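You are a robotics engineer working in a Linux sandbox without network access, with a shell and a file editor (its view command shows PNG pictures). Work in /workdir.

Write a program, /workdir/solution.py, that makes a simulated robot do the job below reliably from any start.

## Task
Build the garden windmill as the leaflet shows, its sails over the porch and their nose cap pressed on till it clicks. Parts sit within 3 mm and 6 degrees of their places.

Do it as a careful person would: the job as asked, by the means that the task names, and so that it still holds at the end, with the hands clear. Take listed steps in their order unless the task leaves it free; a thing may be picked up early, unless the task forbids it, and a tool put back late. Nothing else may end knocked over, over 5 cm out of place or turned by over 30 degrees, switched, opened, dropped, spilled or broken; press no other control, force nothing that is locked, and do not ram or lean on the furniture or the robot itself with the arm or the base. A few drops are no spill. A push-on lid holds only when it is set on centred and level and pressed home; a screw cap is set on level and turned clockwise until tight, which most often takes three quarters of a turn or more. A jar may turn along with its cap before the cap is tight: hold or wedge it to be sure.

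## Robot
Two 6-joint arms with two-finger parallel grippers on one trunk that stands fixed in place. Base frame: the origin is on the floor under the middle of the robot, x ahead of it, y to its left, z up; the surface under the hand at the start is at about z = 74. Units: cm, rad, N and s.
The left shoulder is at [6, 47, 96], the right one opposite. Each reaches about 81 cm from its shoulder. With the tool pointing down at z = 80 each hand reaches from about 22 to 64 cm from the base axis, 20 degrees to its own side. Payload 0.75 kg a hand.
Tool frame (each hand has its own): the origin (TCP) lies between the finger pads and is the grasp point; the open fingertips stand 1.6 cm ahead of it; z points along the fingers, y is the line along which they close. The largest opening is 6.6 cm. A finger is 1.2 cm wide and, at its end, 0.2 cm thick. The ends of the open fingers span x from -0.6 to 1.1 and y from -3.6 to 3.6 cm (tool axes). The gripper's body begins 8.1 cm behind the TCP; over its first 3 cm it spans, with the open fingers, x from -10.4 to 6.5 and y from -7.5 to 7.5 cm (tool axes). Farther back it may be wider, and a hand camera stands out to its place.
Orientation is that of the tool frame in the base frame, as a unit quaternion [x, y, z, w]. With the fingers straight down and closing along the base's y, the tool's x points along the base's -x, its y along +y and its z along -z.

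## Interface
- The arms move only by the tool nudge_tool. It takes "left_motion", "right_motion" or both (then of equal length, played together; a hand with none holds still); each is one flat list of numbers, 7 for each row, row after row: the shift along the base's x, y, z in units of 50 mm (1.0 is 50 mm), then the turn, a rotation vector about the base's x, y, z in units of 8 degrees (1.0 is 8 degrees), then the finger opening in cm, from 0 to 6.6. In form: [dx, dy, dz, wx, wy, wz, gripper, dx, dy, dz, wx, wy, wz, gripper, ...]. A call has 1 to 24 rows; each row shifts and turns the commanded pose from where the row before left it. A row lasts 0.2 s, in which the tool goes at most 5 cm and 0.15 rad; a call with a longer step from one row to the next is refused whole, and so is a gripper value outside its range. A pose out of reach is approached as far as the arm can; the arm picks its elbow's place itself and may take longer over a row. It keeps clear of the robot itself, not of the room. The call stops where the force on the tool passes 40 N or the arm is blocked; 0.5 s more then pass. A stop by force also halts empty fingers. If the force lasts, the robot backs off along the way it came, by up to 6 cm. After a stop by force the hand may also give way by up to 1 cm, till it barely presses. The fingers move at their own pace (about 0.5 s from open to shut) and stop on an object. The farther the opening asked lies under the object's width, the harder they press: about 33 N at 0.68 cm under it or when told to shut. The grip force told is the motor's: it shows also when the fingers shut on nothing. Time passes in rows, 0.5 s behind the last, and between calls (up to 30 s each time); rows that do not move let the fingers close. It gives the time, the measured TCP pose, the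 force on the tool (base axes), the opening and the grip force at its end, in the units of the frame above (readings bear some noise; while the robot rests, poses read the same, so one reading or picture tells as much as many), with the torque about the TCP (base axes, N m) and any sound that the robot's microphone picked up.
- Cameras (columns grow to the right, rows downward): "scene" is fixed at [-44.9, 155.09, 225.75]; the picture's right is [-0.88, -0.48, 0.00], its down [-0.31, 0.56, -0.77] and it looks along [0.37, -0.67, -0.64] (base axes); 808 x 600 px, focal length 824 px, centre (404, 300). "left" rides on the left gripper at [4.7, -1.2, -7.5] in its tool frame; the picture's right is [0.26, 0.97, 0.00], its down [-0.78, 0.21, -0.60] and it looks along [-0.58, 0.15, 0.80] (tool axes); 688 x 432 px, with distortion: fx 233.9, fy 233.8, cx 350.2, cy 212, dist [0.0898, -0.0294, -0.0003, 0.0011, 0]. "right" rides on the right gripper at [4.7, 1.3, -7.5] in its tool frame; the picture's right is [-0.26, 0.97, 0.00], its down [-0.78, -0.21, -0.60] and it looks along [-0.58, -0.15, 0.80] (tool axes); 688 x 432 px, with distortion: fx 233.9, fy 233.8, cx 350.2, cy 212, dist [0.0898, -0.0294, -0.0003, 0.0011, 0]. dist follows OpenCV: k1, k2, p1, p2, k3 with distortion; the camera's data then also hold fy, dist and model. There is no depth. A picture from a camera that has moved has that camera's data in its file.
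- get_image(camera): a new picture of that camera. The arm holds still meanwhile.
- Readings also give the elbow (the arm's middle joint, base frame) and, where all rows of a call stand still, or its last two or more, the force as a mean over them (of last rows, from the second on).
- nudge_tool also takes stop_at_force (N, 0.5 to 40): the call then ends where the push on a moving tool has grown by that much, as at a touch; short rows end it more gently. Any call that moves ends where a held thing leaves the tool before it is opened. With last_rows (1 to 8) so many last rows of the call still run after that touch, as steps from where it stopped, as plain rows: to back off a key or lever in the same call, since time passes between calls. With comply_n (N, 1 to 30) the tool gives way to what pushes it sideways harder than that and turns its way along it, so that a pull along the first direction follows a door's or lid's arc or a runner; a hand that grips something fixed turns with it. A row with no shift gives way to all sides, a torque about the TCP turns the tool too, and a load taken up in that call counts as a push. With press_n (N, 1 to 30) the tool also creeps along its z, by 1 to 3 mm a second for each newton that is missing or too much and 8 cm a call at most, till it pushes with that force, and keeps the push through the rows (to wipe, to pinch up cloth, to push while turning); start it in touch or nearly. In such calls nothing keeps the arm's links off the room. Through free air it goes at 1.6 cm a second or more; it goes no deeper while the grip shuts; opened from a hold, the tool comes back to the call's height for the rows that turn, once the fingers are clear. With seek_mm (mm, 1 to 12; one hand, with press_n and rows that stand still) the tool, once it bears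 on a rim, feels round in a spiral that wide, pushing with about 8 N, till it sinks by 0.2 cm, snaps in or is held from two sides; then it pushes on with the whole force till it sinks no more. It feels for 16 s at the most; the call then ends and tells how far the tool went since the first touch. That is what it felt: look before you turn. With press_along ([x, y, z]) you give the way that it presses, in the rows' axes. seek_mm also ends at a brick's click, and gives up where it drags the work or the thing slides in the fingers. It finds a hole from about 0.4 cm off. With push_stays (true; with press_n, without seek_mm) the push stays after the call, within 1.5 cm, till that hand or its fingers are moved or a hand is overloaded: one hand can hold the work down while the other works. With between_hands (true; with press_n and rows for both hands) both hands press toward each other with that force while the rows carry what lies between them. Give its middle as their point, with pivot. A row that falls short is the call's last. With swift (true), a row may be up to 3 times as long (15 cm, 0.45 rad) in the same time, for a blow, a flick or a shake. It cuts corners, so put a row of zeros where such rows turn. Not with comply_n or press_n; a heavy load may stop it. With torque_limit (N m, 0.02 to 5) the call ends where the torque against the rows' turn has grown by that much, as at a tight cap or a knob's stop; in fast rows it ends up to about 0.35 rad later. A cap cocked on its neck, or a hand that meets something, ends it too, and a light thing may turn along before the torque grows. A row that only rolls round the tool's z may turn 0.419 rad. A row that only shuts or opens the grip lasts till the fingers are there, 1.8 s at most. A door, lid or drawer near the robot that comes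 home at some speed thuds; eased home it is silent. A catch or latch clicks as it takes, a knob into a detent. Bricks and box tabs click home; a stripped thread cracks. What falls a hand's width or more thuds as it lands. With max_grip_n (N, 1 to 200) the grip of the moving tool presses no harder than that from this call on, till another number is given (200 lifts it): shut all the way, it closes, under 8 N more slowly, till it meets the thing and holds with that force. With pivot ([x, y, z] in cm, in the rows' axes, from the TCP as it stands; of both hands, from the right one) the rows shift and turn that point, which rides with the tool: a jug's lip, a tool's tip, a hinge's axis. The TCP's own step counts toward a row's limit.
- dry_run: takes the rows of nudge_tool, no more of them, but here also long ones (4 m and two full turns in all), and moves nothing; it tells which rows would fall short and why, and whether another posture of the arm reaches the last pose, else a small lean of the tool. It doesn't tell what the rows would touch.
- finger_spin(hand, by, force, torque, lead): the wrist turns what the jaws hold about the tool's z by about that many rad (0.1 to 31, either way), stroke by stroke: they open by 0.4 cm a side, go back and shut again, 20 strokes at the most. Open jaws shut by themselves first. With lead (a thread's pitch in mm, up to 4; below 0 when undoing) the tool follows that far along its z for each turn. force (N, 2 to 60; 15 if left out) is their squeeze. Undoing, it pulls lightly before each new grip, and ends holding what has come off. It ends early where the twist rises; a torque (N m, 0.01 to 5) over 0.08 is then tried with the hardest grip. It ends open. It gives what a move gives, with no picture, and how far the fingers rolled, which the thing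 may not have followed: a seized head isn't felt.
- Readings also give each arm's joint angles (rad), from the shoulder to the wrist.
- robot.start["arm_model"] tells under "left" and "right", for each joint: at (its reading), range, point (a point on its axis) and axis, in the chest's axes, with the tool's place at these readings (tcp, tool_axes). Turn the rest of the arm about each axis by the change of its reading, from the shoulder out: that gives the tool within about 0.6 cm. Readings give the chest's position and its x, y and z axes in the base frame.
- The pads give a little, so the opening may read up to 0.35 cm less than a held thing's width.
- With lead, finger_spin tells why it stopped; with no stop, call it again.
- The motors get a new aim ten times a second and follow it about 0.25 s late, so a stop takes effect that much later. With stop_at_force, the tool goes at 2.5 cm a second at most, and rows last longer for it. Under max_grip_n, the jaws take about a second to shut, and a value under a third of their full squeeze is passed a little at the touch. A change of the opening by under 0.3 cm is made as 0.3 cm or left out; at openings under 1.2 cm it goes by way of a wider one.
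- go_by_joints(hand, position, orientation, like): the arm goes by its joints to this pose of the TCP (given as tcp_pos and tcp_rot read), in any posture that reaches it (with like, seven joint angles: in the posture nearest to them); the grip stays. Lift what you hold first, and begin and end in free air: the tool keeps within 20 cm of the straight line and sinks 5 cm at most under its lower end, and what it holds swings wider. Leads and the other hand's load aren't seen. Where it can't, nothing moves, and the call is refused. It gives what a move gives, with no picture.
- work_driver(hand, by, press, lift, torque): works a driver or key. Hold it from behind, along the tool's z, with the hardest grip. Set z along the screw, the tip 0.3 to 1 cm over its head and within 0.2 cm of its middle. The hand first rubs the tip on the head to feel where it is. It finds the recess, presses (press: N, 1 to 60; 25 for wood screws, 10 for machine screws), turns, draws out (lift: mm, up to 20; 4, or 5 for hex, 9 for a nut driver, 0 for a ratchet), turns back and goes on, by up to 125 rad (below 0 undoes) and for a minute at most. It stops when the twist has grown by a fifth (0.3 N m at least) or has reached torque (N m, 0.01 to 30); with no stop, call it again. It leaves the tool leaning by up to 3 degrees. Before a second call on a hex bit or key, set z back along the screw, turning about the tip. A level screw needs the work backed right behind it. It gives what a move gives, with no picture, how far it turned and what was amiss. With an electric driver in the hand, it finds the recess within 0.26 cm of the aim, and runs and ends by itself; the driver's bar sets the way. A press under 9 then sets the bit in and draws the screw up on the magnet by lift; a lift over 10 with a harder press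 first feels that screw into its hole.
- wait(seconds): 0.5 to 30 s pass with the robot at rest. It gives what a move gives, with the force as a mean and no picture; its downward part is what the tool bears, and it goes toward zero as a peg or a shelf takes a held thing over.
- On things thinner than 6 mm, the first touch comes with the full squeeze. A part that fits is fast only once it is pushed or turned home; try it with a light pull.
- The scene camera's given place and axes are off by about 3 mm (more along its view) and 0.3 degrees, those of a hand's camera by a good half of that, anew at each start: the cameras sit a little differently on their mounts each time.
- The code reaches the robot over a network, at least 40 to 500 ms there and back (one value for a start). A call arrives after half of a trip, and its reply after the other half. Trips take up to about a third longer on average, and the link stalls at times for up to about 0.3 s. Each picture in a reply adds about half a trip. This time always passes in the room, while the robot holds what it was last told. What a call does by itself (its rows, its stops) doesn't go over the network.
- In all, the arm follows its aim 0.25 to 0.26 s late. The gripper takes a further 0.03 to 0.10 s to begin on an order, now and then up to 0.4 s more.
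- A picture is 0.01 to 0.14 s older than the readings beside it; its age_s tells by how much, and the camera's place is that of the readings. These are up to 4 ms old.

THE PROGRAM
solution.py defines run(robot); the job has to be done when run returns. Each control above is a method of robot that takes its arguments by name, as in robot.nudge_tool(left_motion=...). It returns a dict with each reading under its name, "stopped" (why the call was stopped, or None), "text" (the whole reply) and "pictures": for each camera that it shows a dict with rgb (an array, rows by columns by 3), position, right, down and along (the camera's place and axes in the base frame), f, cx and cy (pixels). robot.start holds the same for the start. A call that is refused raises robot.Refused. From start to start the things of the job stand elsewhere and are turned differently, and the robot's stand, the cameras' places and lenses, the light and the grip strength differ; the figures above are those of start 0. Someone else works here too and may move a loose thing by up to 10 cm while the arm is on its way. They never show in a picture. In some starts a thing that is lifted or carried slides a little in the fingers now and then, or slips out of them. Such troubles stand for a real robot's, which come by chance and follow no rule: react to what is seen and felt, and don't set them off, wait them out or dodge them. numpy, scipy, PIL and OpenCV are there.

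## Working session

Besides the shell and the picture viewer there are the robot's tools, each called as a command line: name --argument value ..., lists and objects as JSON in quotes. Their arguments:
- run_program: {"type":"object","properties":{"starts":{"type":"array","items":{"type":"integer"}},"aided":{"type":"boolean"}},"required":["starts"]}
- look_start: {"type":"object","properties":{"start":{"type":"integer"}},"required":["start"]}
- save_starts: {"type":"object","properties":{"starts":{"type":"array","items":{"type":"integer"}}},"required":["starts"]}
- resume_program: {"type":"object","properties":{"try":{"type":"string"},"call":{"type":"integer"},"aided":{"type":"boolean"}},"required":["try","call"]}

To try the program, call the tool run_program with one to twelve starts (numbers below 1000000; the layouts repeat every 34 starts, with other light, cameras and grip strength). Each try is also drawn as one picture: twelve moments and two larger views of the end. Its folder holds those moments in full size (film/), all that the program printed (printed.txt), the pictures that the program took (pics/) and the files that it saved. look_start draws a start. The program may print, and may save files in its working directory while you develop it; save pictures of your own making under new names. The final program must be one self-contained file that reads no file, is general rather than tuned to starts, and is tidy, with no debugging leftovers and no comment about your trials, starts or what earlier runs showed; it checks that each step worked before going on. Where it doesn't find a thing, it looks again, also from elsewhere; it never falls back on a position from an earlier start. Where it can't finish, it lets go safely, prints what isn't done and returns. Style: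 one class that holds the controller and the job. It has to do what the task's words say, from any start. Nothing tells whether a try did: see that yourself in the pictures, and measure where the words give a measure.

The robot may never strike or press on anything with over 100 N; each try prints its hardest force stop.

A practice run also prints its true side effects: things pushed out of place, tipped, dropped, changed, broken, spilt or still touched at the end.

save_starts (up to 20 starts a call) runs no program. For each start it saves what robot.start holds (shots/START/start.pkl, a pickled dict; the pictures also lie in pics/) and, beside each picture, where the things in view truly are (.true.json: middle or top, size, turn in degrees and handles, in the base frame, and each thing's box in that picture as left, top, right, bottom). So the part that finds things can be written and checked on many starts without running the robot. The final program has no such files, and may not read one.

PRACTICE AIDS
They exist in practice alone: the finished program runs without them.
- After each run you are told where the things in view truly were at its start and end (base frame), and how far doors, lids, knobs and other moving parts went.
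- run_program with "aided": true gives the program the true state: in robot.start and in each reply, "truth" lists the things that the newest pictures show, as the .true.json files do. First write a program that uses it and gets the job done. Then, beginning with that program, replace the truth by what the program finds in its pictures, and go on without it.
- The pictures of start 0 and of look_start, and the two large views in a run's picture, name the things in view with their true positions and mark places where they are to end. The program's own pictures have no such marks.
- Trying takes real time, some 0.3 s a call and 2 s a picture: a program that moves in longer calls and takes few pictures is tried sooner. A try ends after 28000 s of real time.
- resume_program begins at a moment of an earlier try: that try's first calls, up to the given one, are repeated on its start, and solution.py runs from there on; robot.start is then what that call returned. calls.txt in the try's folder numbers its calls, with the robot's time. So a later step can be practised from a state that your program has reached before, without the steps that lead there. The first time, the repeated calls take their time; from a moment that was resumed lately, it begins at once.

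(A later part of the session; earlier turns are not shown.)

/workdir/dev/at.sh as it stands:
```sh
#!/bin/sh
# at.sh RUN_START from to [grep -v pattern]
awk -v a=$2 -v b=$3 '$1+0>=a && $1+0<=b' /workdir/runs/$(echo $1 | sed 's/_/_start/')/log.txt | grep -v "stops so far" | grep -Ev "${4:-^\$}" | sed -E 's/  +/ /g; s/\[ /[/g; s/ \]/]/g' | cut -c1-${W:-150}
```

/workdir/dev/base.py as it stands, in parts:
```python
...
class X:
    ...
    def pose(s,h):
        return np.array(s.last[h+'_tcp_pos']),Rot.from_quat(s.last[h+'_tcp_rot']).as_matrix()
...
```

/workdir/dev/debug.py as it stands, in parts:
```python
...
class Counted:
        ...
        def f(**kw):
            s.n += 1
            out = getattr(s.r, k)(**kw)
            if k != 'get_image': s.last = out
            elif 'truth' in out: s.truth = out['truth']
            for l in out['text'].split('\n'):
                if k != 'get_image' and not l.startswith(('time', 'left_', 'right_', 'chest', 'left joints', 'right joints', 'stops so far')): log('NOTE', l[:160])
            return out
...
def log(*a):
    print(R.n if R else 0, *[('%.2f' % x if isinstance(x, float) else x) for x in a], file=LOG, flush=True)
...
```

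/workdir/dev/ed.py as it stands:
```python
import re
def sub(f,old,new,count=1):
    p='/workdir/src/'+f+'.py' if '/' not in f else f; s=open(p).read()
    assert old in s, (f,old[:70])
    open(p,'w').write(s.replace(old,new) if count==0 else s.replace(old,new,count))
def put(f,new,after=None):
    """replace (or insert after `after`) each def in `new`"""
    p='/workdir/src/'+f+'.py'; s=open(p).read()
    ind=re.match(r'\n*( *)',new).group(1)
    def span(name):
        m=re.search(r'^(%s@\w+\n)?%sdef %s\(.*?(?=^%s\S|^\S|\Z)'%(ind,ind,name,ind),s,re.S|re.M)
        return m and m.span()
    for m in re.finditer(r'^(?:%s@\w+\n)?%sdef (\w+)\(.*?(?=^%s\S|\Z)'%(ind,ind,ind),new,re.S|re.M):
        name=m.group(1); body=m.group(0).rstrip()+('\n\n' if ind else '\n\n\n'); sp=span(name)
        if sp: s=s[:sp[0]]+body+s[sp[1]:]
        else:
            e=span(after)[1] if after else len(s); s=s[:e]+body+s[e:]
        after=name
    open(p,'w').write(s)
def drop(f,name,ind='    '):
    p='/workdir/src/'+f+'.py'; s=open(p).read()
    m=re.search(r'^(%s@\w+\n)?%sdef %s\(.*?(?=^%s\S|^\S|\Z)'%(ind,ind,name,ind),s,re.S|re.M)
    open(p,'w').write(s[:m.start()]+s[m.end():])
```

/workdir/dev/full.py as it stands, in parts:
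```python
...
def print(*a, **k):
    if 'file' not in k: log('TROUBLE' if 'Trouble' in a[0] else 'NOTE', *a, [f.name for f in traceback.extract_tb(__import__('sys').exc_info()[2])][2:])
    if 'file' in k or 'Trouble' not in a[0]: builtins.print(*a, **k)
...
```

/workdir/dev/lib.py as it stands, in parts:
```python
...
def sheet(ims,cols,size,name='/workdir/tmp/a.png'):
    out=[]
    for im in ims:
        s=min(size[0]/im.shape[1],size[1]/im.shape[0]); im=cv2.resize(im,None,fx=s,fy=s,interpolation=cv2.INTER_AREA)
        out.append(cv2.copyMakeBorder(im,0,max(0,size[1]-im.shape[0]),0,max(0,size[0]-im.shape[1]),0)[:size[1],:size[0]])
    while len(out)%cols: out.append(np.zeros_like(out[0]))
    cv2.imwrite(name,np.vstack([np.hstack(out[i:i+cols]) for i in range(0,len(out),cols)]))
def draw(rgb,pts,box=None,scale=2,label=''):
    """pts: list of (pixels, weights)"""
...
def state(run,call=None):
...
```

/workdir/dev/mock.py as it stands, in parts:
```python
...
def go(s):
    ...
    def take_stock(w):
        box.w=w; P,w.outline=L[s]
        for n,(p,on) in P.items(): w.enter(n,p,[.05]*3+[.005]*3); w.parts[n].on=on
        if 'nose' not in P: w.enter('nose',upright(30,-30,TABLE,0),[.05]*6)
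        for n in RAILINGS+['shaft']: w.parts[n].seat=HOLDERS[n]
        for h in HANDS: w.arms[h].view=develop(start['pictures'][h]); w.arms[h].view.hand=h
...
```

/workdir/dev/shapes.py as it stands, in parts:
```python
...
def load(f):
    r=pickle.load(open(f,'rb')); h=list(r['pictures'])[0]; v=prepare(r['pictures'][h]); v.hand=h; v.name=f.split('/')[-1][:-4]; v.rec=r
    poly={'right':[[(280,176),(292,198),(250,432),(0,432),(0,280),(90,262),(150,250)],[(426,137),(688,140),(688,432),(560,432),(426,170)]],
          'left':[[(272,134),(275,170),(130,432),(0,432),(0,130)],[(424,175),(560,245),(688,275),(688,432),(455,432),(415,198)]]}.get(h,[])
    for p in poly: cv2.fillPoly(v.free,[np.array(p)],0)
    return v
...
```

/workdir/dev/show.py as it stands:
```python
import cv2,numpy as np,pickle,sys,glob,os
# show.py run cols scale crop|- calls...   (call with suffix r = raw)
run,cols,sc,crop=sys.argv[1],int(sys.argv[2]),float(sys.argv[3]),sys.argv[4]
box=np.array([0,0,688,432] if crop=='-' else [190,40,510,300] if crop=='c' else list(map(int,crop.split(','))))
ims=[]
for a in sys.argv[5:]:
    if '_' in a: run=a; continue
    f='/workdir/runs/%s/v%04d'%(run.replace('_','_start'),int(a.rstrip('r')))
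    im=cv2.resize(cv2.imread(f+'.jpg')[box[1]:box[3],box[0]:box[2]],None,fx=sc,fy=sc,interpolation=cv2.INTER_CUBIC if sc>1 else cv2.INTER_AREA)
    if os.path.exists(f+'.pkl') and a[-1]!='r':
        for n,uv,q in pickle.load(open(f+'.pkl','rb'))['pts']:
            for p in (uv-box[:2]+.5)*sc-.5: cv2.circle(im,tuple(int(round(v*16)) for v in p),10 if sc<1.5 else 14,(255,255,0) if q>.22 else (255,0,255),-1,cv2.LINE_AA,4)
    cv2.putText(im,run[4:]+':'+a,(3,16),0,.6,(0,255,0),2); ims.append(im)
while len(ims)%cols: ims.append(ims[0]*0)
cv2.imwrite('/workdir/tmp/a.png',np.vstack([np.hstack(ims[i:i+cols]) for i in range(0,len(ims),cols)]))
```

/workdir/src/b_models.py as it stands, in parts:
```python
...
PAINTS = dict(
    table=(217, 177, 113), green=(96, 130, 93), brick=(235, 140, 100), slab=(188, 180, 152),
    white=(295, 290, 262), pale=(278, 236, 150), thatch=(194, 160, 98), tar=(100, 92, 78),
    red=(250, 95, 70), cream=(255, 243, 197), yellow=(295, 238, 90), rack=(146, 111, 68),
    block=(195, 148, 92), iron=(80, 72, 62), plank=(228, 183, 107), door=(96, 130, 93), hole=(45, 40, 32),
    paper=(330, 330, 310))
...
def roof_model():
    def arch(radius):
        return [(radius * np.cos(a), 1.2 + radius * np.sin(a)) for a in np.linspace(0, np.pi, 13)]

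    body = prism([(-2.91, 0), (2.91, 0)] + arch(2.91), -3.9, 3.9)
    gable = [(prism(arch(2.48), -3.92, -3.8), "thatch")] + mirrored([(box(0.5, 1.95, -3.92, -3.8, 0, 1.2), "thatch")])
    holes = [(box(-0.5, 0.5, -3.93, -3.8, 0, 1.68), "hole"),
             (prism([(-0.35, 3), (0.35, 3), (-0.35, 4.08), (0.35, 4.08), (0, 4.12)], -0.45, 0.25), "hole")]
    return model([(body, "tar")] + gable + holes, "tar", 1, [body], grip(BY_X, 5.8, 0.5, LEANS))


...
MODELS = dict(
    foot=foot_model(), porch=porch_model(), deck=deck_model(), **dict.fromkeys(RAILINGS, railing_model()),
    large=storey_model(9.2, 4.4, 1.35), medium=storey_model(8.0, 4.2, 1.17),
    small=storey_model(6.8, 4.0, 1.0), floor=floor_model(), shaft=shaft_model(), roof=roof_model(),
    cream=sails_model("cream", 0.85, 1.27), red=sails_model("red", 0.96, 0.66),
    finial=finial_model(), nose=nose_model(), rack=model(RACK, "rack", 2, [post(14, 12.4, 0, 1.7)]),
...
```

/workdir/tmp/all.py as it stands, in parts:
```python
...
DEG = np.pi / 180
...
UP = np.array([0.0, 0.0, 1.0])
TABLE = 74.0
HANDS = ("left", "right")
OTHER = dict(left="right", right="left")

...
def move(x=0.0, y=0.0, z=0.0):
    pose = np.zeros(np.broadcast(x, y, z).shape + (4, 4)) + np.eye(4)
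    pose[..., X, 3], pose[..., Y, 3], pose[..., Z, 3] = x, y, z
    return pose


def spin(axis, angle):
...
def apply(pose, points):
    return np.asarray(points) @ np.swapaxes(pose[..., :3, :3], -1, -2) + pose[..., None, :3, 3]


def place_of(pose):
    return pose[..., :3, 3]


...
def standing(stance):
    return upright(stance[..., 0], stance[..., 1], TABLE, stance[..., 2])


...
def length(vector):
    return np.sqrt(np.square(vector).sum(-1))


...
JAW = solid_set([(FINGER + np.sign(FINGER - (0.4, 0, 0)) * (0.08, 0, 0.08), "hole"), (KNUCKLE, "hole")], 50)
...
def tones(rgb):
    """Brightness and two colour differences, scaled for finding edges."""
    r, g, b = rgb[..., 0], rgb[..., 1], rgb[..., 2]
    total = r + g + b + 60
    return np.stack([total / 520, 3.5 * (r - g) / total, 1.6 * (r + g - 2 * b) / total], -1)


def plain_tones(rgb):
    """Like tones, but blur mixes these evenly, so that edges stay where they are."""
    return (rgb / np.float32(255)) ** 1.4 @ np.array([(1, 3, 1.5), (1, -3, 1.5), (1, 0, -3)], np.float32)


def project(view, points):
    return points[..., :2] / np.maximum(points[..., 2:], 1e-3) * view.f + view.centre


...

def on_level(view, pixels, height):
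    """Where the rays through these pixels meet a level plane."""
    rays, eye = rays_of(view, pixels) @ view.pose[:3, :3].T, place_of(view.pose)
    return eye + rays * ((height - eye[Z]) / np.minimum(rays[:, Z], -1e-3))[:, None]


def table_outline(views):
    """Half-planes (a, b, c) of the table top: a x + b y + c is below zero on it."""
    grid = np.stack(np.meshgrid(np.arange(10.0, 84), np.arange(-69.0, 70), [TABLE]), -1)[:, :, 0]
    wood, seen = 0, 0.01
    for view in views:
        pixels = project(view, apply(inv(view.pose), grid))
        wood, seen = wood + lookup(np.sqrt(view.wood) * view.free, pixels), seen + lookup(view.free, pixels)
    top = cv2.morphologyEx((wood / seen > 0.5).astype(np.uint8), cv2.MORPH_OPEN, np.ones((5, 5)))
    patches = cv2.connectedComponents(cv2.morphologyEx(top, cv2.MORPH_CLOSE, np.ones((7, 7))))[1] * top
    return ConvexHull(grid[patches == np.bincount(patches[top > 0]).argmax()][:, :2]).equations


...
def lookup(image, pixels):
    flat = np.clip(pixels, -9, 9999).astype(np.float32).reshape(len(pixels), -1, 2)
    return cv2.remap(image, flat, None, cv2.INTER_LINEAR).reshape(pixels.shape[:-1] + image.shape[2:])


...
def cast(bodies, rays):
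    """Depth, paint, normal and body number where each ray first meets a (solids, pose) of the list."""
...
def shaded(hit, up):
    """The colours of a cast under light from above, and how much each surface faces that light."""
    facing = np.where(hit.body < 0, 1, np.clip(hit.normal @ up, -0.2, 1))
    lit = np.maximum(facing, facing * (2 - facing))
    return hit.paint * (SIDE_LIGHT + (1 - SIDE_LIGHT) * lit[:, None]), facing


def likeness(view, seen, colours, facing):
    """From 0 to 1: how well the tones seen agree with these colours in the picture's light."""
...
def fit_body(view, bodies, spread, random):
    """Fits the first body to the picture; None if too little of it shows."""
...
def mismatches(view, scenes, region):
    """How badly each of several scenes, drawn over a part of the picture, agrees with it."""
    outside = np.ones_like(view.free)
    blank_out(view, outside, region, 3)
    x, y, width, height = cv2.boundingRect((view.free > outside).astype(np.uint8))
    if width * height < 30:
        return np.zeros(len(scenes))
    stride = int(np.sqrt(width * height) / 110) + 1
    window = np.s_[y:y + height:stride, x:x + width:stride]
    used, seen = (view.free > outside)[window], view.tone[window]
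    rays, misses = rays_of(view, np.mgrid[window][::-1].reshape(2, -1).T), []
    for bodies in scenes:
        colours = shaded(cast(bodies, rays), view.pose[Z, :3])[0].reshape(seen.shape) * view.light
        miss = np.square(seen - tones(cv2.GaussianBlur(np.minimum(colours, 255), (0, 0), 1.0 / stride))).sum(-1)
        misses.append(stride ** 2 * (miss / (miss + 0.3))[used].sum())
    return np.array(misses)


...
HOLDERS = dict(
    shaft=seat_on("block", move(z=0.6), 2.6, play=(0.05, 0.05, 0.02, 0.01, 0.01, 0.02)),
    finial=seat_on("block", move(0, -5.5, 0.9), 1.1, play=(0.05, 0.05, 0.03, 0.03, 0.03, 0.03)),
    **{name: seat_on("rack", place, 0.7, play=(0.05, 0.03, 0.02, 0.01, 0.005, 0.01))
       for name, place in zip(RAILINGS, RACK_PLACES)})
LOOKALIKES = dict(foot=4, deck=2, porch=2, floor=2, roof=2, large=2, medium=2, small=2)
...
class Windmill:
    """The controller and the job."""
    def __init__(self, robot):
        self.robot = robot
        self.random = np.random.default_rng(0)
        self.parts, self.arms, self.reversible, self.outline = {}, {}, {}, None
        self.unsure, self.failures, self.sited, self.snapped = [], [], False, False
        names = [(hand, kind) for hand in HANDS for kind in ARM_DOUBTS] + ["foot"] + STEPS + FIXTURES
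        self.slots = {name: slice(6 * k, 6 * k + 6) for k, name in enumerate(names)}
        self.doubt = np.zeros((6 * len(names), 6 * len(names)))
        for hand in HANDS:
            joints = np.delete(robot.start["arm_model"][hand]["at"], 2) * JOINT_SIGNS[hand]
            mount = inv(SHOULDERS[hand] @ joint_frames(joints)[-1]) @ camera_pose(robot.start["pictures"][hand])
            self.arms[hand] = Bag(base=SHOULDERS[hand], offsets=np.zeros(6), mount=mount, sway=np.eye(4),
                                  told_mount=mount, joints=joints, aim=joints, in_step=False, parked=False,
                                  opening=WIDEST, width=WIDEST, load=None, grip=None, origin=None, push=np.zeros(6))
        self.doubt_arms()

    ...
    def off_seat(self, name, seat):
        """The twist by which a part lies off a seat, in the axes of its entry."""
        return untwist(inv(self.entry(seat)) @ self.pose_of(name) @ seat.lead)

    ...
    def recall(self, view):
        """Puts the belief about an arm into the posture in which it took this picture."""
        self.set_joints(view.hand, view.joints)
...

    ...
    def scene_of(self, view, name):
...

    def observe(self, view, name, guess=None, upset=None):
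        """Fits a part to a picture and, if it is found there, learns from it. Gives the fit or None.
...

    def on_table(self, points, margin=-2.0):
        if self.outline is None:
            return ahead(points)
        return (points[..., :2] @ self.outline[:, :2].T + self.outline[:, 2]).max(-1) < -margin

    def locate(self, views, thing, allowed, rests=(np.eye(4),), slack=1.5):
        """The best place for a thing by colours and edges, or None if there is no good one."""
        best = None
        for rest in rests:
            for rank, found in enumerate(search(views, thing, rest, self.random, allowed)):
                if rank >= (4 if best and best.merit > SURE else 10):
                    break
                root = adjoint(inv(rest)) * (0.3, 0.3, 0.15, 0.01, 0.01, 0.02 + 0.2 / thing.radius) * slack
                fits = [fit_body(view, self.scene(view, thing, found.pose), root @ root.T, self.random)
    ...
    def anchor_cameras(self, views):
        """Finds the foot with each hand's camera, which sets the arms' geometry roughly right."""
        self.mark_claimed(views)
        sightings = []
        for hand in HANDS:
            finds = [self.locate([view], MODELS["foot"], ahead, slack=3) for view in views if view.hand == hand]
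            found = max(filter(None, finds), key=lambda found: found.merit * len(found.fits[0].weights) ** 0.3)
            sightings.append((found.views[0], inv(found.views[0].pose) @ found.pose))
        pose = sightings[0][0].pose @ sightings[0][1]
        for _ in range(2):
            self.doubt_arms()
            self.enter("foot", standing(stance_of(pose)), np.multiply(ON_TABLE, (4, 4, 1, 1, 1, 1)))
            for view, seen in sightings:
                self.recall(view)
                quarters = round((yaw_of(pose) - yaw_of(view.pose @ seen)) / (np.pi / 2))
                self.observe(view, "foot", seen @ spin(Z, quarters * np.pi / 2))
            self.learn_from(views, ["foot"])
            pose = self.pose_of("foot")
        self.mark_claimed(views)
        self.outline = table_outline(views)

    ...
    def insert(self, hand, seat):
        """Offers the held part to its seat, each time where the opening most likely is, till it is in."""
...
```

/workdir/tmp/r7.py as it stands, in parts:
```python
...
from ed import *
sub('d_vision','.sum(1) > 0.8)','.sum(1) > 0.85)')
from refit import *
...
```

View /workdir/tmp/a.png

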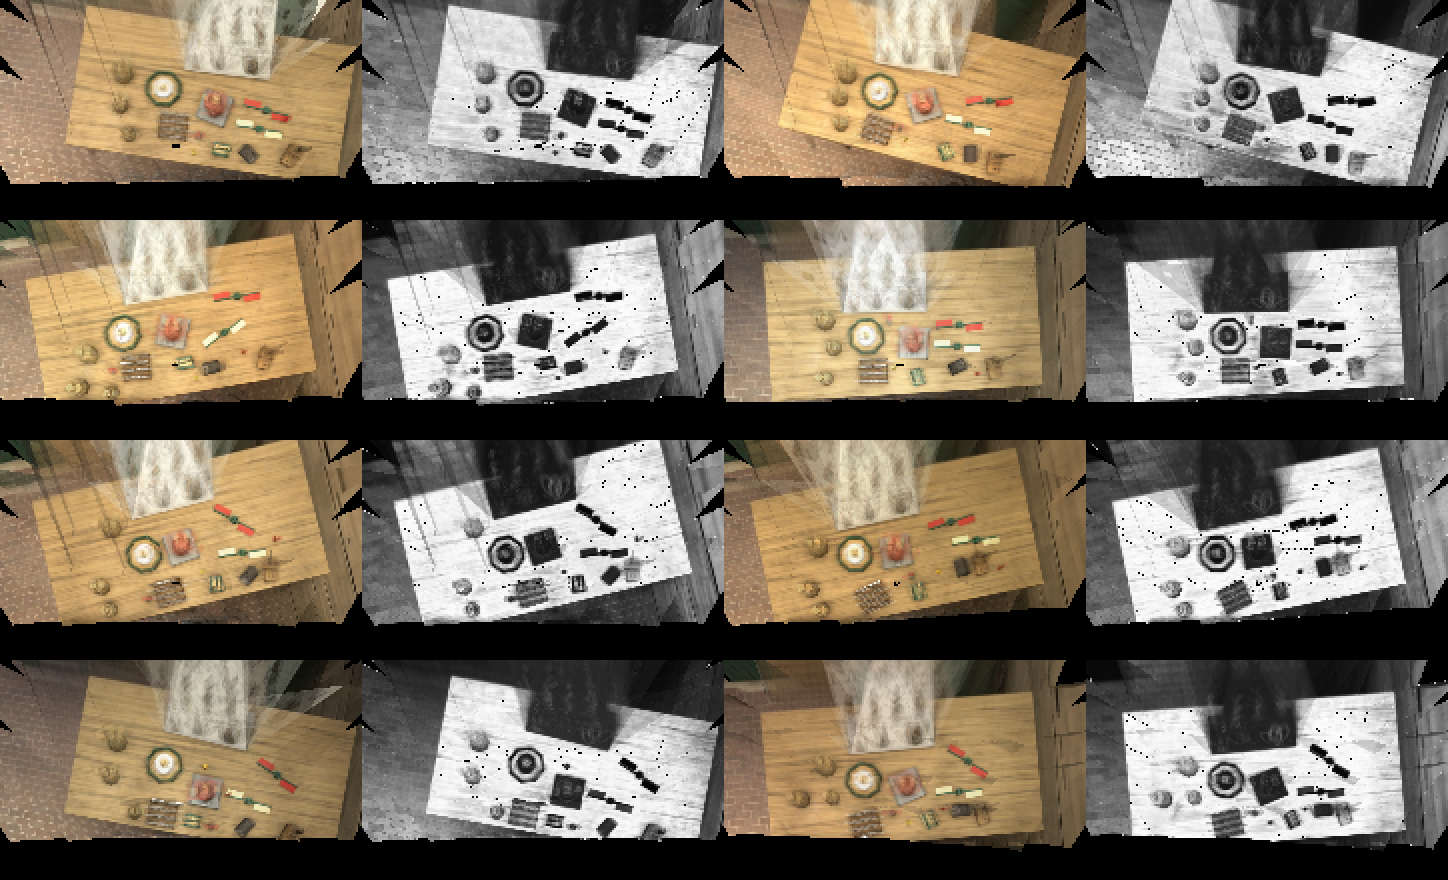

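```bash
cd /workdir && cat > tmp/t2.py <<'E'
import sys; sys.path.insert(0,'/workdir/dev')
from lib import *
res=pickle.load(open('/workdir/tmp/wood.pkl','rb')); ims=[]
def fit(wood,seen,half,stances):
    rim=np.array([(a,b,0) for t in np.linspace(-.97,.97,40) for s in (1,-1) for a,b in ((s,t),(t,s))])
    out=(np.abs(rim)==1)*rim
    poses=standing(stances)
    a,b=(apply(poses,rim*(*half,0)+k*out)[...,:2]+(0,90) for k in (-.7,.7))
    sc=((lookup(wood,a)-lookup(wood,b))*lookup(seen,a)*lookup(seen,b)).sum(1)
    return stances[sc.argmax()],sc.max(),sc
for s in range(34):
    W,F,C,o=res[s]; seen=F.sum(0); wood=(W.sum(0)/(seen+.01)).astype(np.float32); ok=cv2.erode((seen>0).astype(np.float32),None)
    G=np.mgrid[40:66,-15:16,-20*DEG:20*DEG:DEG].reshape(3,-1).T; t=time.time()
    st,m,sc=fit(wood,ok,(35,67.5),G); t=time.time()-t
    far=length((G-st)*(1,1,50))>4
    best=max(((fit(wood,ok,(a,b),st+np.mgrid[-1.5:1.6:.5,-1.5:1.6:.5,-DEG:DEG*1.1:DEG/2].reshape(3,-1).T)[1],a,b) for a in np.arange(32,38,.5) for b in np.arange(65,70,.5)))
    print(s,st*(1,1,1/DEG),round(m),round(sc[far].max()),np.array(best),round(t,1),end=' | ' if s%2==0 else '\n')
E
python tmp/t2.py
```

```text
0 [58.  1.  3.] 59 31 [64.93 34.5  68.  ] 0.5 | 1 [61.  0. 14.] 43 28 [58.94 35.   68.5 ] 0.3
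2 [58.  4. 12.] 57 29 [63.51 34.5  68.  ] 0.3 | 3 [ 62. -14.  -9.] 35 23 [50.83 35.   68.5 ] 0.3
4 [58. -5. -4.] 47 30 [61.71 35.   68.5 ] 0.3 | 5 [57.  5. 10.] 57 27 [61.84 35.   68.  ] 0.3
6 [ 63. -11. -14.] 35 20 [43.42 35.   68.  ] 0.3 | 7 [54.  4.  4.] 51 29 [59.73 34.5  68.  ] 0.5
8 [64.  3.  0.] 54 27 [75.31 35.   68.  ] 0.3 | 9 [56.  5. 13.] 47 28 [56.15 35.   68.  ] 0.3
10 [ 55. -15. -10.] 40 21 [50.02 35.   68.  ] 0.3 | 11 [ 60. -15.  -8.] 43 26 [54.36 35.   68.  ] 0.3
12 [59.  0. 11.] 52 30 [63.08 35.   68.  ] 0.3 | 13 [56. -4. -7.] 55 28 [62.53 35.   68.  ] 0.3
14 [ 61.  -7. -11.] 51 29 [53.5 35.  68. ] 0.4 | 15 [57.  0. -5.] 48 26 [60. 35. 68.] 0.3
16 [ 60. -10. -11.] 44 23 [54.18 35.   68.  ] 0.3 | 17 [60. -7. -2.] 53 35 [69.94 35.   68.  ] 0.3
18 [60. -2. 11.] 56 31 [62.04 35.   68.  ] 0.4 | 19 [56. 11. 11.] 44 27 [60.58 35.   68.5 ] 0.3
20 [53.  1.  5.] 42 27 [58.3 35.  68. ] 0.3 | 21 [56. -5.  6.] 50 29 [60.12 35.   68.  ] 0.3
22 [ 63. -12. -13.] 42 22 [49.87 35.   68.  ] 0.4 | 23 [54.  1.  1.] 42 27 [55.56 33.5  68.  ] 0.3
24 [ 60. -12.  11.] 53 31 [62.78 35.   68.5 ] 0.3 | 25 [64. -4.  9.] 58 31 [67.41 35.   68.  ] 0.3
26 [62.  2.  7.] 59 34 [68.64 35.   68.  ] 0.5 | 27 [62. -3.  3.] 57 32 [70.52 35.   68.  ] 0.3
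28 [56. -5.  1.] 57 30 [63.8 35.  68. ] 0.3 | 29 [ 62. -12.  -2.] 57 30 [62.19 35.   68.  ] 0.3
30 [ 57. -13. -12.] 42 25 [51.62 35.   68.  ] 0.5 | 31 [59. -6. -2.] 60 32 [67.08 35.   68.  ] 0.3
32 [58.  5.  8.] 61 31 [66.01 35.   68.  ] 0.4 | 33 [58.  0. 11.] 52 28 [59.19 34.5  68.  ] 0.3
```

```bash
cd /workdir && cat > tmp/e1.py <<'E'
import sys; sys.path.insert(0,'/workdir/dev')
from ed import *
drop('d_vision','table_outline','')
put('d_vision','''
def find_table(views):
    """The pose of the table top: that at which wood gives way to something else all along its rim."""
    grid = np.stack(np.meshgrid(np.arange(0.0, 120), np.arange(-100.0, 101), [TABLE]), -1)[:, :, 0]
    wood, seen = 0, np.float32(0.01)
    for view in views:
        pixels = project(view, apply(inv(view.pose), grid))
        wood, seen = wood + lookup(np.sqrt(view.wood) * view.free, pixels), seen + lookup(view.free, pixels)
    wood = np.where(seen > 1, wood / seen, np.nan)
    rim = np.array([(x, y, 0) for t in np.linspace(-0.97, 0.97, 40) for side in (1, -1) for x, y in ((side, t), (t, side))])
    best = np.array([58.0, 0, 0])
    for step in (1.5, 0.4):
        stances = best + step * np.mgrid[-12:13, -18:19, -15:16].reshape(3, -1).T * (1, 1, DEG)
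        inner, outer = (lookup(wood, (apply(standing(stances), rim * TABLE_HALF + by * np.trunc(rim)) - grid[0, 0])[..., :2])
                        for by in (-step - 0.3, step + 0.3))
        best = stances[np.nansum(inner - outer, 1).argmax()]
    return standing(best)
''','on_level')
sub('a_geom','TABLE = 74.0\n','TABLE = 74.0\nTABLE_HALF = np.array([35.0, 68.0, 0.0])\n')
sub('e_belief','self.reversible, self.outline =','self.reversible, self.table =')
sub('e_belief','self.outline = table_outline(views)','self.table = find_table(views)')
sub('h_job','self.outline is None','self.table is None')
put('e_belief','''
    def on_table(self, points, margin=-2.0):
        return (np.abs(apply(inv(self.table), points)) < TABLE_HALF - margin)[..., :2].all(-1)

    def learn_from(self, views, names):
        """Learns from pictures of a round that the arms have just ended."""
        for view in views:
            self.recall(view)
            for name in names:
                self.observe(view, name)
        for view in views:
            self.recall(self.arms[view.hand].view)
''')
sub('/workdir/dev/det.py','w.outline','w.table'); sub('/workdir/dev/mock.py','w.outline','w.table')
E
python tmp/e1.py; for s in 36 37 38 39 40 41 42 43 44 45 46 47; do echo -n "$s: "; grep "facing roof" runs/036_start$s/log.txt | sed 's/facing roof//' | tr -s ' ' | tr '\n' ' '; echo; done; W=200 dev/at.sh 036_39 715 748 | grep -v hover | head -30
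```

```text
36: 26 [ 0. 51.65] 26 [ 0. 74.34] 
37: 26 [75.9 0. ] 26 [ 0. 79.37] 38 [ 0. 11.74] 74 [ 0. 593.77] 
38: 26 [12.88 0. ] 26 [ 0. 11.8] 29 [ 0. 395.17] 
39: 24 [7.09 0. ] 24 [3.7 0. ] 43 [ 0. 35.13] 46 [ 0. 149.9] 762 [78.13 0. ] 777 [ 0. 123.99] 
40: 26 [7.26 0. ] 26 [0. 7.09] 33 [ 0. 386.02] 
41: 26 [9.55 0. ] 26 [ 0. 16.71] 34 [64.01 0. ] 
42: 26 [0. 7.03] 26 [ 0. 68.29] 
43: 26 [ 0. 34.17] 26 [ 0. 32.4] 29 [ 0. 712.03] 
44: 26 [8.02 0. ] 26 [0. 3.75] 29 [ 0. 271.58] 
45: 26 [ 0. 79.09] 26 [ 0. 209.95] 
46: 26 [0. 9.03] 26 [ 0. 17.84] 29 [ 0. 385.82] 
47: 26 [0. 0.34] 26 [48.31 0. ] 
715 lower [0.04 0.01 1.17 0.01 0.01 -0.] [-0. 0. -0.]
719 look right flo:37 sha:45 roo:1
720 upset roof 0.30 [0. -0.24 -0.04 -0.13 0. -0.] 34.57 6.80
720 look left foo:32 dec:41 flo:37 lar:46 sma:40 med:38 rac:41 rai6:43 rai5:54 rai3:48 rai4:65 cre:71 rai1:76 rai7:51 roo:39
722 look right flo:35 sha:47 roo:24
723 look left foo:32 dec:44 flo:36 lar:48 sma:43 med:37 rac:39 rai6:42 rai5:54 rai3:50 rai4:66 cre:70 rai7:47 roo:40
725 look right flo:28 sha:38 roo:18
726 look left foo:29 dec:43 flo:37 lar:52 sma:43 med:36 rac:40 rai6:49 rai5:61 rai3:49 rai4:68 cre:71 rai7:50 roo:41
727 lower [0.03 0.01 1.61 0.01 0. -0.] [-0. -0. 0.]
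728 lower [0.03 0.01 1.6 0.01 0. -0.] [-0. -0. 0.]
733 look right flo:34 sha:31 roo:7
734 upset roof 0.30 [0.01 -0.15 -0.31 -0.13 0. 0.01] 33.90 7.98
734 look left foo:30 dec:44 flo:35 lar:51 sma:42 med:36 rac:40 rai6:44 rai5:53 rai3:51 rai4:66 cre:72 rai1:76 rai7:49 roo:38
737 look right flo:26 sha:50 roo:13
738 look left foo:31 dec:45 flo:32 lar:50 sma:44 med:35 rac:40 rai6:43 rai5:55 rai3:50 rai4:67 cre:72 rai1:75 rai7:46 roo:33
739 lower [0.15 -0.08 1.56 0. -0. -0.] [0. 0. 0.]
740 lower [0.02 -0.06 1.44 0. 0. -0.] [0. 0. 0.]
741 lower [0.01 -0.05 1.39 0. 0. -0.] [0. 0. 0.]
742 lower [-0.01 -0.03 1.4 0.01 -0. 0.] [0. 0. 0.]
```

```bash
cd /workdir && grep -h "plan roof" -A6 runs/036_start{38,43,44,45,46,42,39}/log.txt | grep -E "plan|look" | sed -E 's/look (left|right) .*(roo:[0-9]+).*/\2/' | tr '\n' ' '; python dev/show.py 036_39 3 1.5 190,20,510,240 43r 46r 036_37 38r 74r 036_41 34r 036_44 29r
```

```text
630 plan roof to None skew 0.00 right 0.84 5.80 0.17 632   roo:53 635   roo:45 638   roo:50 640   roo:54 651 plan roof to floor skew 0.00 right 0.31 5.80 0.34 654   roo:49 657   roo:42 660   roo:50 663   roo:43 931 plan roof to floor skew 0.00 right 0.42 5.80 -0.00 933   roo:49 936   roo:34 939   roo:36 942   roo:32 671 plan roof to floor skew 0.00 right 0.49 5.80 0.34 674   roo:49 677   roo:40 680   roo:44 683   roo:39 49 plan roof to None skew 0.00 right 1.05 5.80 0.34 51   roo:52 54   roo:48 57   roo:51 59   roo:51 598 plan roof to floor skew 0.00 right 0.29 5.80 -0.00 601   roo:55 604   roo:55 607   roo:55 610   roo:46 1197 plan roof to floor skew 0.00 right 1.72 5.80 -0.64 1200   roo:26 1203   roo:28 1206   roo:24 1209   roo:29 1522 plan roof to None skew 0.00 right 1.99 5.80 0.17 1525   roo:56 1528   roo:50 1544 plan roof to floor skew 0.00 right 1.25 5.80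 -0.77 1546   roo:39 1549   roo:22 638 plan roof to floor skew 0.00 right 0.61 5.80 -0.64 641   roo:31 644   roo:32 647   roo:34 762 plan roof to None skew 0.38 right 3.14 5.80 -0.77 766   roo:10 768   roo:20 770   roo:9 
```

View /workdir/tmp/a.png

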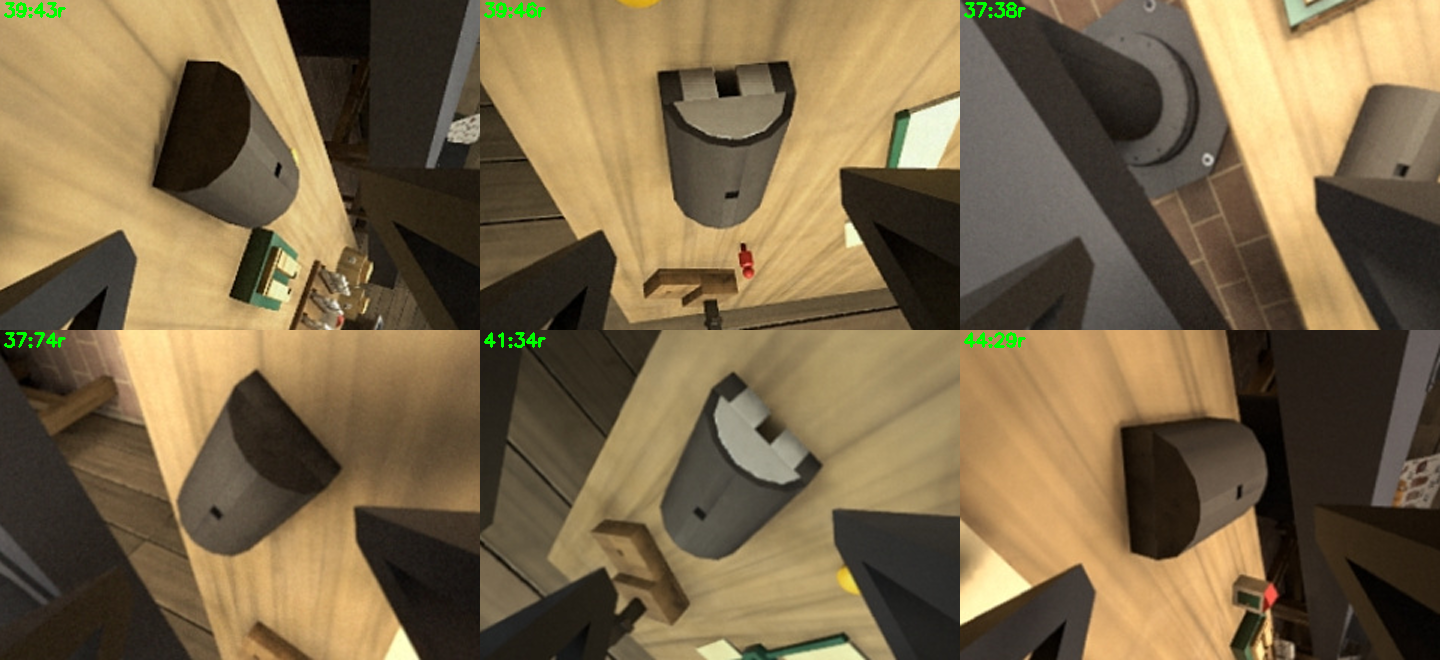

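```bash
cd /workdir && cat >> dev/lib.py <<'E'
def saved(f):
    """a view and a stand-in belief from a saved look"""
    if '/' not in f: r,c=f.rsplit('_',1); f='/workdir/runs/%s/v%04d.pkl'%(r.replace('_','_start'),int(c))
    d=pickle.load(open(f,'rb')); rgb=np.ascontiguousarray(cv2.imread(f[:-3]+'jpg')[...,::-1])
    v=Bag(rgb=rgb,f=d['f'],centre=d['centre'],pose=d['pose'],light=d['light'],hand=d['hand'],free=cv2.imdecode(d['free'],0),arm=d['arm'],parts=d['parts'],q={n:q for n,_,q in d['pts']},
          tone=tones(cv2.GaussianBlur(rgb.astype(np.float32),(0,0),0.6)),plain=cv2.GaussianBlur(plain_tones(rgb),(0,0),0.6))
    v.whole=cv2.erode((rgb.max(2)>0).astype(np.uint8),np.ones((9,9)),borderValue=0)
    v.jaws=[(JAW,inv(v.arm.mount)@np.diag([1,s,1,1])@move(y=v.arm.width/2)) for s in (1,-1)]
    v.wood=likeness(v,v.tone,np.array(PAINTS['table']),np.float32(1))
    w=Windmill.__new__(Windmill); w.parts={n:Bag(model=MODELS[n],pose=p,hand=None) for n,p in d['parts'].items()}; w.random=np.random.default_rng(0)
    return w,v
E
sed -i 's/-3.92, -3.8), "thatch")\] + mirrored(\[(box(0.5, 1.95, -3.92, -3.8, 0, 1.2), "thatch")/-3.92, -3.8), "white")] + mirrored([(box(0.5, 1.95, -3.92, -3.8, 0, 1.2), "white")/' src/b_models.py; grep -n "gable =" src/b_models.py
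cat > tmp/b1.py <<'E'
import sys; sys.path.insert(0,'/workdir/dev')
from lib import *
from multiprocessing import Pool
def one(f):
    w,v=saved(f); out=[]
    for n,t in LOOKALIKES.items():
        if v.q.get(n,0)<.25 or abs(v.parts[n][Z,3]-TABLE)>.15 or (n=='foot' and v.parts['deck'][Z,3]>75): continue
        ways=spin(Z,np.arange(t)*2*np.pi/(t*MODELS[n].turns))
        (thing,pose),*o=w.scene_of(v,n); m=mismatches(v,[[(thing,pose@y)]+o for y in ways],apply(pose,thing.corners))
        d=m[1:].min()-m[0]
        if n=='roof' and 'start39' in f and int(f[-8:-4])<750: d=-d
        out.append((n,d,f[-12:-4],length(place_of(pose))))
    return out
fs=sorted(glob.glob('/workdir/runs/036_*/v*.pkl'))[::3]; print(len(fs))
R=sum(Pool(2).map(one,fs,8),[])
for n in LOOKALIKES:
    r=sorted((d,f) for k,d,f,l in R if k==n); d=np.array([x[0] for x in r])
    print(n,len(d),np.percentile(d,[1,5,25,50,75,95]).round(),[(round(a),b) for a,b in r[:5]])
E
time python tmp/b1.py
```

```text
169:    gable = [(prism(arch(2.48), -3.92, -3.8), "white")] + mirrored([(box(0.5, 1.95, -3.92, -3.8, 0, 1.2), "white")])
1148
foot 240 [-321. -279.   -7.    0.    7.  112.] [(-332, '46/v0231'), (-329, '46/v0450'), (-323, '46/v0184'), (-318, '46/v0193'), (-302, '41/v0163')]
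deck 154 [ -0.  -0.   0.   0.  57. 336.] [(0, '47/v0182'), (0, '41/v0213'), (0, '38/v0129'), (0, '42/v0329'), (0, '42/v0373')]
porch 35 [-12.  -2.   8.  73. 163. 485.] [(-16, '44/v0034'), (-2, '42/v0032'), (-2, '40/v0037'), (-1, '42/v0153'), (0, '38/v0103')]
floor 290 [-15.  -1.  10.  96. 273. 742.] [(-17, '42/v0591'), (-16, '42/v0575'), (-16, '42/v0559'), (-15, '42/v0610'), (-15, '42/v0543')]
roof 216 [-567.   -0.    0.   21.   66.  578.] [(-848, '41/v0456'), (-807, '41/v0475'), (-568, '41/v0466'), (-562, '42/v1546'), (-273, '41/v0085')]
large 49 [ -0.   0.   4.  23. 135. 262.] [(0, '38/v0040'), (0, '38/v0213'), (0, '41/v0339'), (0, '47/v0359'), (0, '42/v0041')]
medium 106 [ -0.   0.  23.  33. 111. 261.] [(0, '42/v1056'), (0, '42/v1082'), (0, '42/v1106'), (0, '47/v0437'), (0, '41/v0670')]
small 79 [ -0.   0.  11.  47. 111. 243.] [(0, '44/v0502'), (0, '41/v0582'), (0, '41/v0575'), (0, '41/v0561'), (0, '41/v0569')]
real	0m28.768s
user	0m53.375s
sys	0m2.076s
```

```bash
cd /workdir && python dev/show.py 036_46 3 1.1 130,0,570,330 231 450 036_41 163 456 036_42 1546 1549
```

```text
(no output)
```

View /workdir/tmp/a.png

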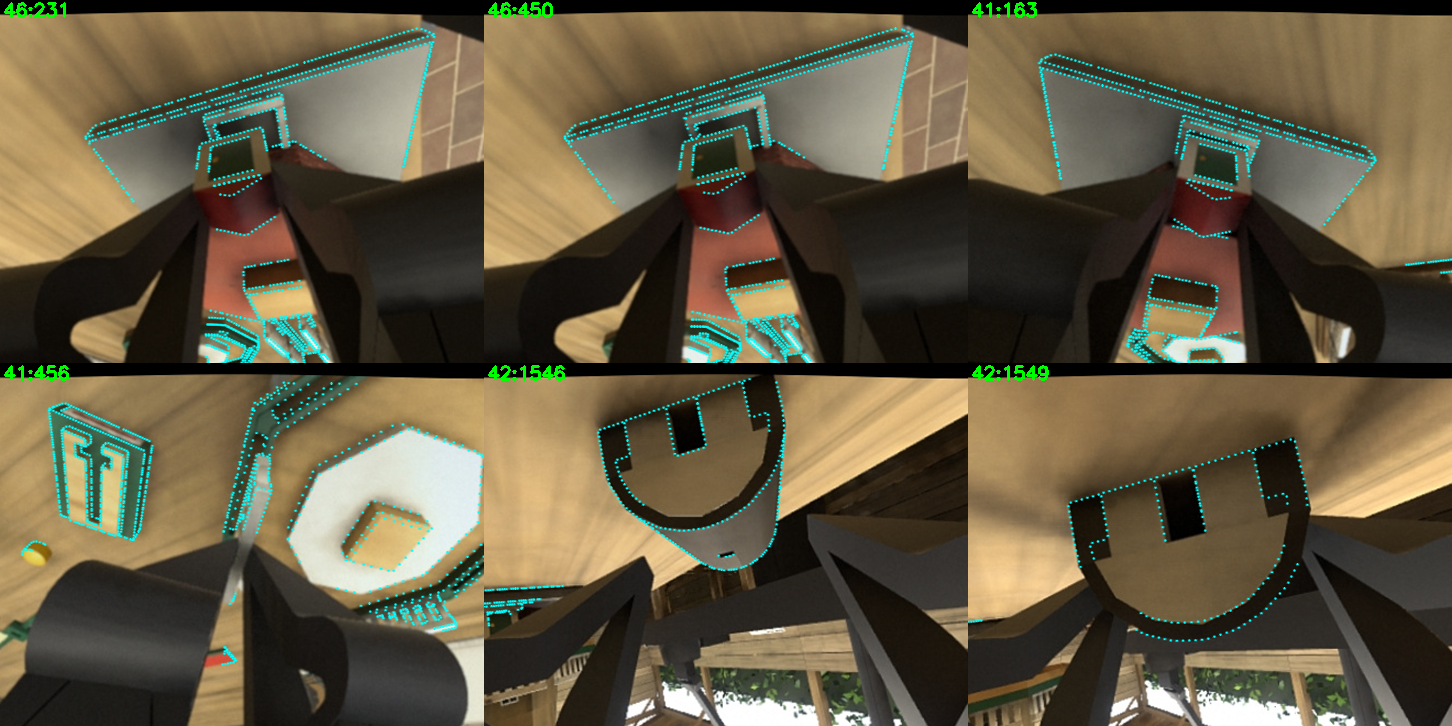

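```bash
cd /workdir && cat > tmp/e1.py <<'E'
import sys; sys.path.insert(0,'/workdir/dev')
from ed import *
sub('d_vision','''        colours = shaded(cast(bodies, rays), view.pose[Z, :3])[0].reshape(seen.shape) * view.light
        miss = np.square(seen - tones(cv2.GaussianBlur(np.minimum(colours, 255), (0, 0), 1.0 / stride))).sum(-1)
        misses.append(stride ** 2 * (miss / (miss + 0.3))[used].sum())
''','''        hit = cast(bodies, rays)
        colours = np.minimum(shaded(hit, view.pose[Z, :3])[0].reshape(seen.shape) * view.light, 255)
        faces = np.unique((hit.normal.round(2) @ (1, 1e3, 1e6))[used.ravel()], return_inverse=True)[1]
        for due, real in zip(np.moveaxis(colours, -1, 0), view.rgb[window][used].T):
            due[used] *= np.clip((np.bincount(faces, real) + 500) / (np.bincount(faces, due[used]) + 500), 0.5, 1.4)[faces]
        miss = np.square(seen - tones(cv2.GaussianBlur(colours, (0, 0), 1.0 / stride))).sum(-1)
        misses.append(stride ** 2 * (miss / (miss + 0.3))[used].sum())
''')
sub('d_vision','"""How badly each of several scenes, drawn over a part of the picture, agrees with it."""','"""How badly each of several scenes, drawn over a part of the picture and lit face by face as that is, agrees with it."""')
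sub('/workdir/tmp/b1.py',"'start39' in f and int(f[-8:-4])<750","('start39' in f and int(f[-8:-4])<750 or 'start41' in f)")
sub('/workdir/tmp/b1.py',"v.parts['deck'][Z,3]>75","v.parts['porch'][Z,3]>75")
E
python tmp/e1.py; python tmp/b1.py
```

```text
1148
foot 89 [-221.  -59.   -0.    0.   61.  284.] [(-277, '39/v0102'), (-213, '36/v0124'), (-79, '43/v0092'), (-61, '43/v0068'), (-59, '43/v0080')]
deck 154 [ -2.  -0.   0.   0.  61. 460.] [(-2, '41/v0213'), (-2, '41/v0278'), (-2, '41/v0258'), (-2, '41/v0230'), (-1, '41/v0196')]
porch 35 [ -1.  -1.  14.  84. 200. 477.] [(-1, '41/v0307'), (-1, '40/v0037'), (0, '41/v0315'), (0, '38/v0103'), (0, '42/v0153')]
floor 290 [-23.  -7.   6.  76. 209. 781.] [(-25, '42/v0559'), (-24, '42/v0610'), (-24, '42/v0591'), (-23, '42/v0690'), (-23, '42/v0543')]
roof 216 [ -1.  -0.   0.   8.  57. 456.] [(-18, '43/v0933'), (-2, '42/v0278'), (-1, '45/v0421'), (0, '45/v0531'), (0, '42/v0290')]
large 49 [ -0.   0.   4.  14. 140. 368.] [(0, '38/v0040'), (0, '41/v0339'), (0, '38/v0213'), (0, '47/v0359'), (1, '42/v0041')]
medium 106 [ -0.   0.  17.  25. 111. 346.] [(0, '47/v0437'), (0, '42/v1082'), (0, '42/v1056'), (0, '41/v0670'), (0, '42/v1106')]
small 79 [ -0.  -0.   7.  49. 117. 311.] [(0, '39/v0210'), (0, '44/v0502'), (0, '41/v0582'), (0, '41/v0575'), (0, '43/v0737')]
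```

```bash
cd /workdir && python dev/show.py 036_39 3 0.7 - 102 036_36 124 036_43 92 036_36 661 036_47 701 036_46 1121; (python dev/det.py > tmp/det.txt 2>&1 &)
```

```text
(no output)
```

View /workdir/tmp/a.png

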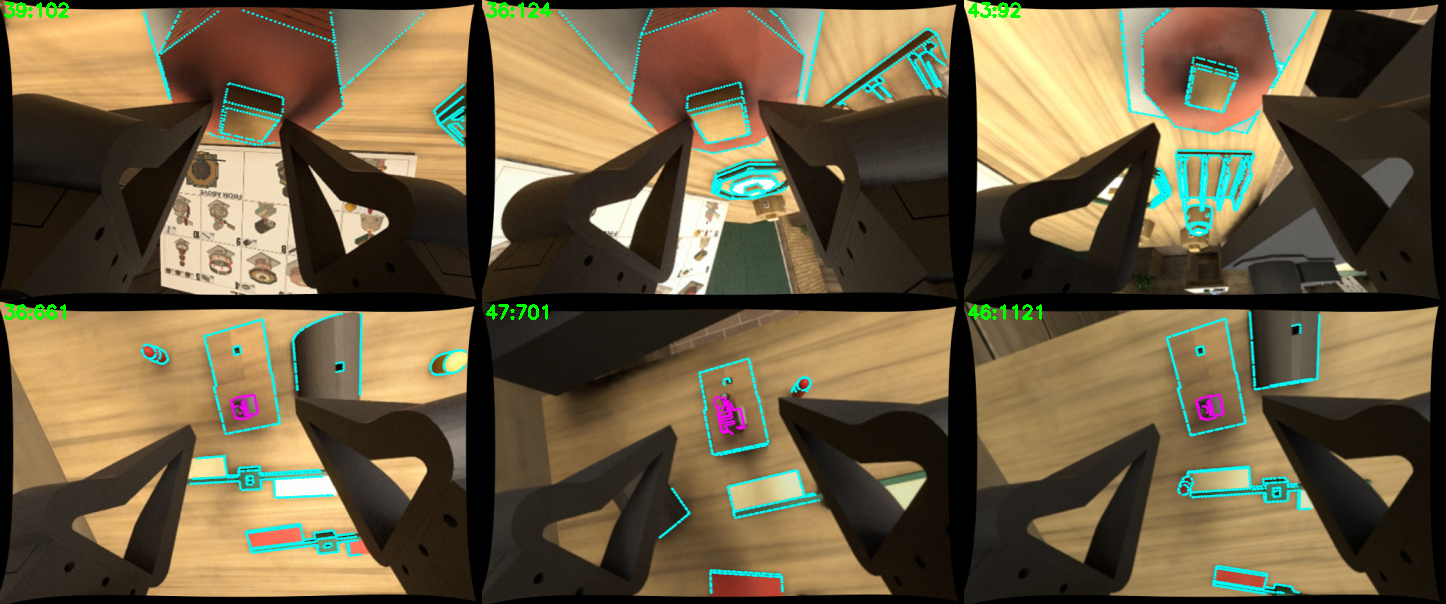

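```bash
cd /workdir && python dev/show.py 036_36 6 3.4 315,110,385,190 661r 661 036_47 701r 701 036_46 1121r 1121
```

```text
(no output)
```

View /workdir/tmp/a.png

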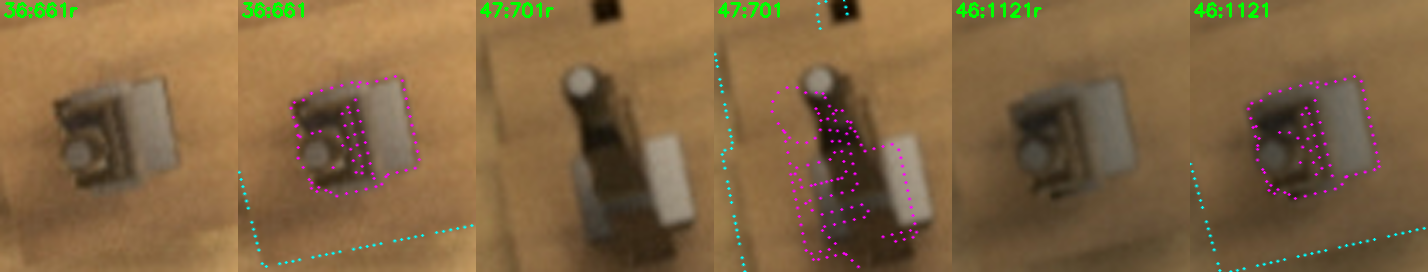

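```bash
cd /workdir && grep -n "upset shaft\|upset block" runs/036_start{47,36,46}/log.txt | cut -c1-150 | head; for r in 36_661 47_701 46_1121 43_902; do dev/at.sh 036_${r%_*} ${r#*_} ${r#*_} TROUB; done; cat > tmp/c1.py <<'E'
import sys; sys.path.insert(0,'/workdir/dev')
from lib import *
for s in (36,38,39,42,43,44,45,46,47):
    fs=[l.split()[0] for l in open(f'/workdir/runs/036_start{s}/log.txt') if '===== shaft' in l or '===== porch' in l]
    print(s,*[state(f'036_{s}',int(c)).off_seat('shaft',HOLDERS['shaft']) for c in (fs[0],fs[-1])])
ims=[]
for k in ('036_36_661','036_47_701','036_46_1121'):
    w,v=saved(k); b=w.scene_of(v,'shaft')
    for sp in (.03,.3):
        f=fit_body(v,b,np.diag(np.square([sp,sp,.02,.01,.01,.03])),w.random); print(k,f.quality,f.step,len(f.weights))
        ims.append(draw(v.rgb,[(f.edges.pixels,f.weights)],(315,110,385,190),3.4))
sheet(ims,6,(238,272))
E
python tmp/c1.py
```

```text
runs/036_start47/log.txt:471:703 upset block 0.30 [-0.37 -0.04  0.05 -0.    0.    0.01] 46.31 26.99
runs/036_start36/log.txt:592:821 upset shaft 1 [-0.72  2.11 -0.11  0.27  0.1  -0.08] 26.19 17.25
661 look right cre:71 red:53 roo:64 nos:57 fin:44 blo:29 sha:18
701 look right cre:72 red:33 roo:37 fin:46 blo:25 sha:3
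1121 look right cre:61 roo:47 red:46 fin:47 blo:31 sha:19
902 look right cre:68 roo:68 blo:35 sha:18
36 [-0.01  0.02  0.   -0.   -0.    0.  ] [ 3.23 -0.8  -0.63 -0.   -0.   -3.01]
38 [-0.01  0.02  0.   -0.   -0.    0.  ] [-0.01  0.01  0.   -0.   -0.    0.  ]
39 [-0.    0.02  0.   -0.   -0.    0.01] [-0.    0.02  0.   -0.   -0.    0.  ]
42 [-0.01  0.02  0.01 -0.    0.    0.  ] [-0.    0.02  0.01 -0.    0.    0.  ]
43 [-0.01  0.01  0.   -0.    0.    0.  ] [-0.01  0.01  0.03  0.    0.    0.01]
44 [ 0.    0.01  0.   -0.    0.    0.  ] [ 0.    0.01  0.   -0.    0.    0.  ]
45 [ 0.02 -0.01  0.   -0.    0.   -0.  ] [ 0.01 -0.    0.   -0.    0.   -0.  ]
46 [-0.03  0.02  0.   -0.   -0.    0.01] [ 0.    0.    0.04 -0.   -0.   -0.01]
47 [-0.01  0.07 -0.01 -0.01 -0.    0.  ] [-0.01  0.02  0.05  0.    0.    0.  ]
036_36_661 0.1573795584479392 [-0.   -0.    0.    0.   -0.01 -0.01] 77
036_36_661 0.1646236822398255 [-0.02  0.    0.    0.   -0.01 -0.01] 76
036_47_701 0.2109395432355788 [-0.06 -0.02  0.    0.01 -0.04  0.03] 121
036_47_701 0.31671125277360196 [-0.29 -0.13 -0.   -0.   -0.01  0.01] 118
036_46_1121 0.1417765505852348 [-0.   -0.   -0.    0.   -0.01  0.  ] 76
036_46_1121 0.14229009625092345 [ 0.   -0.01 -0.   -0.   -0.01  0.  ] 75
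```

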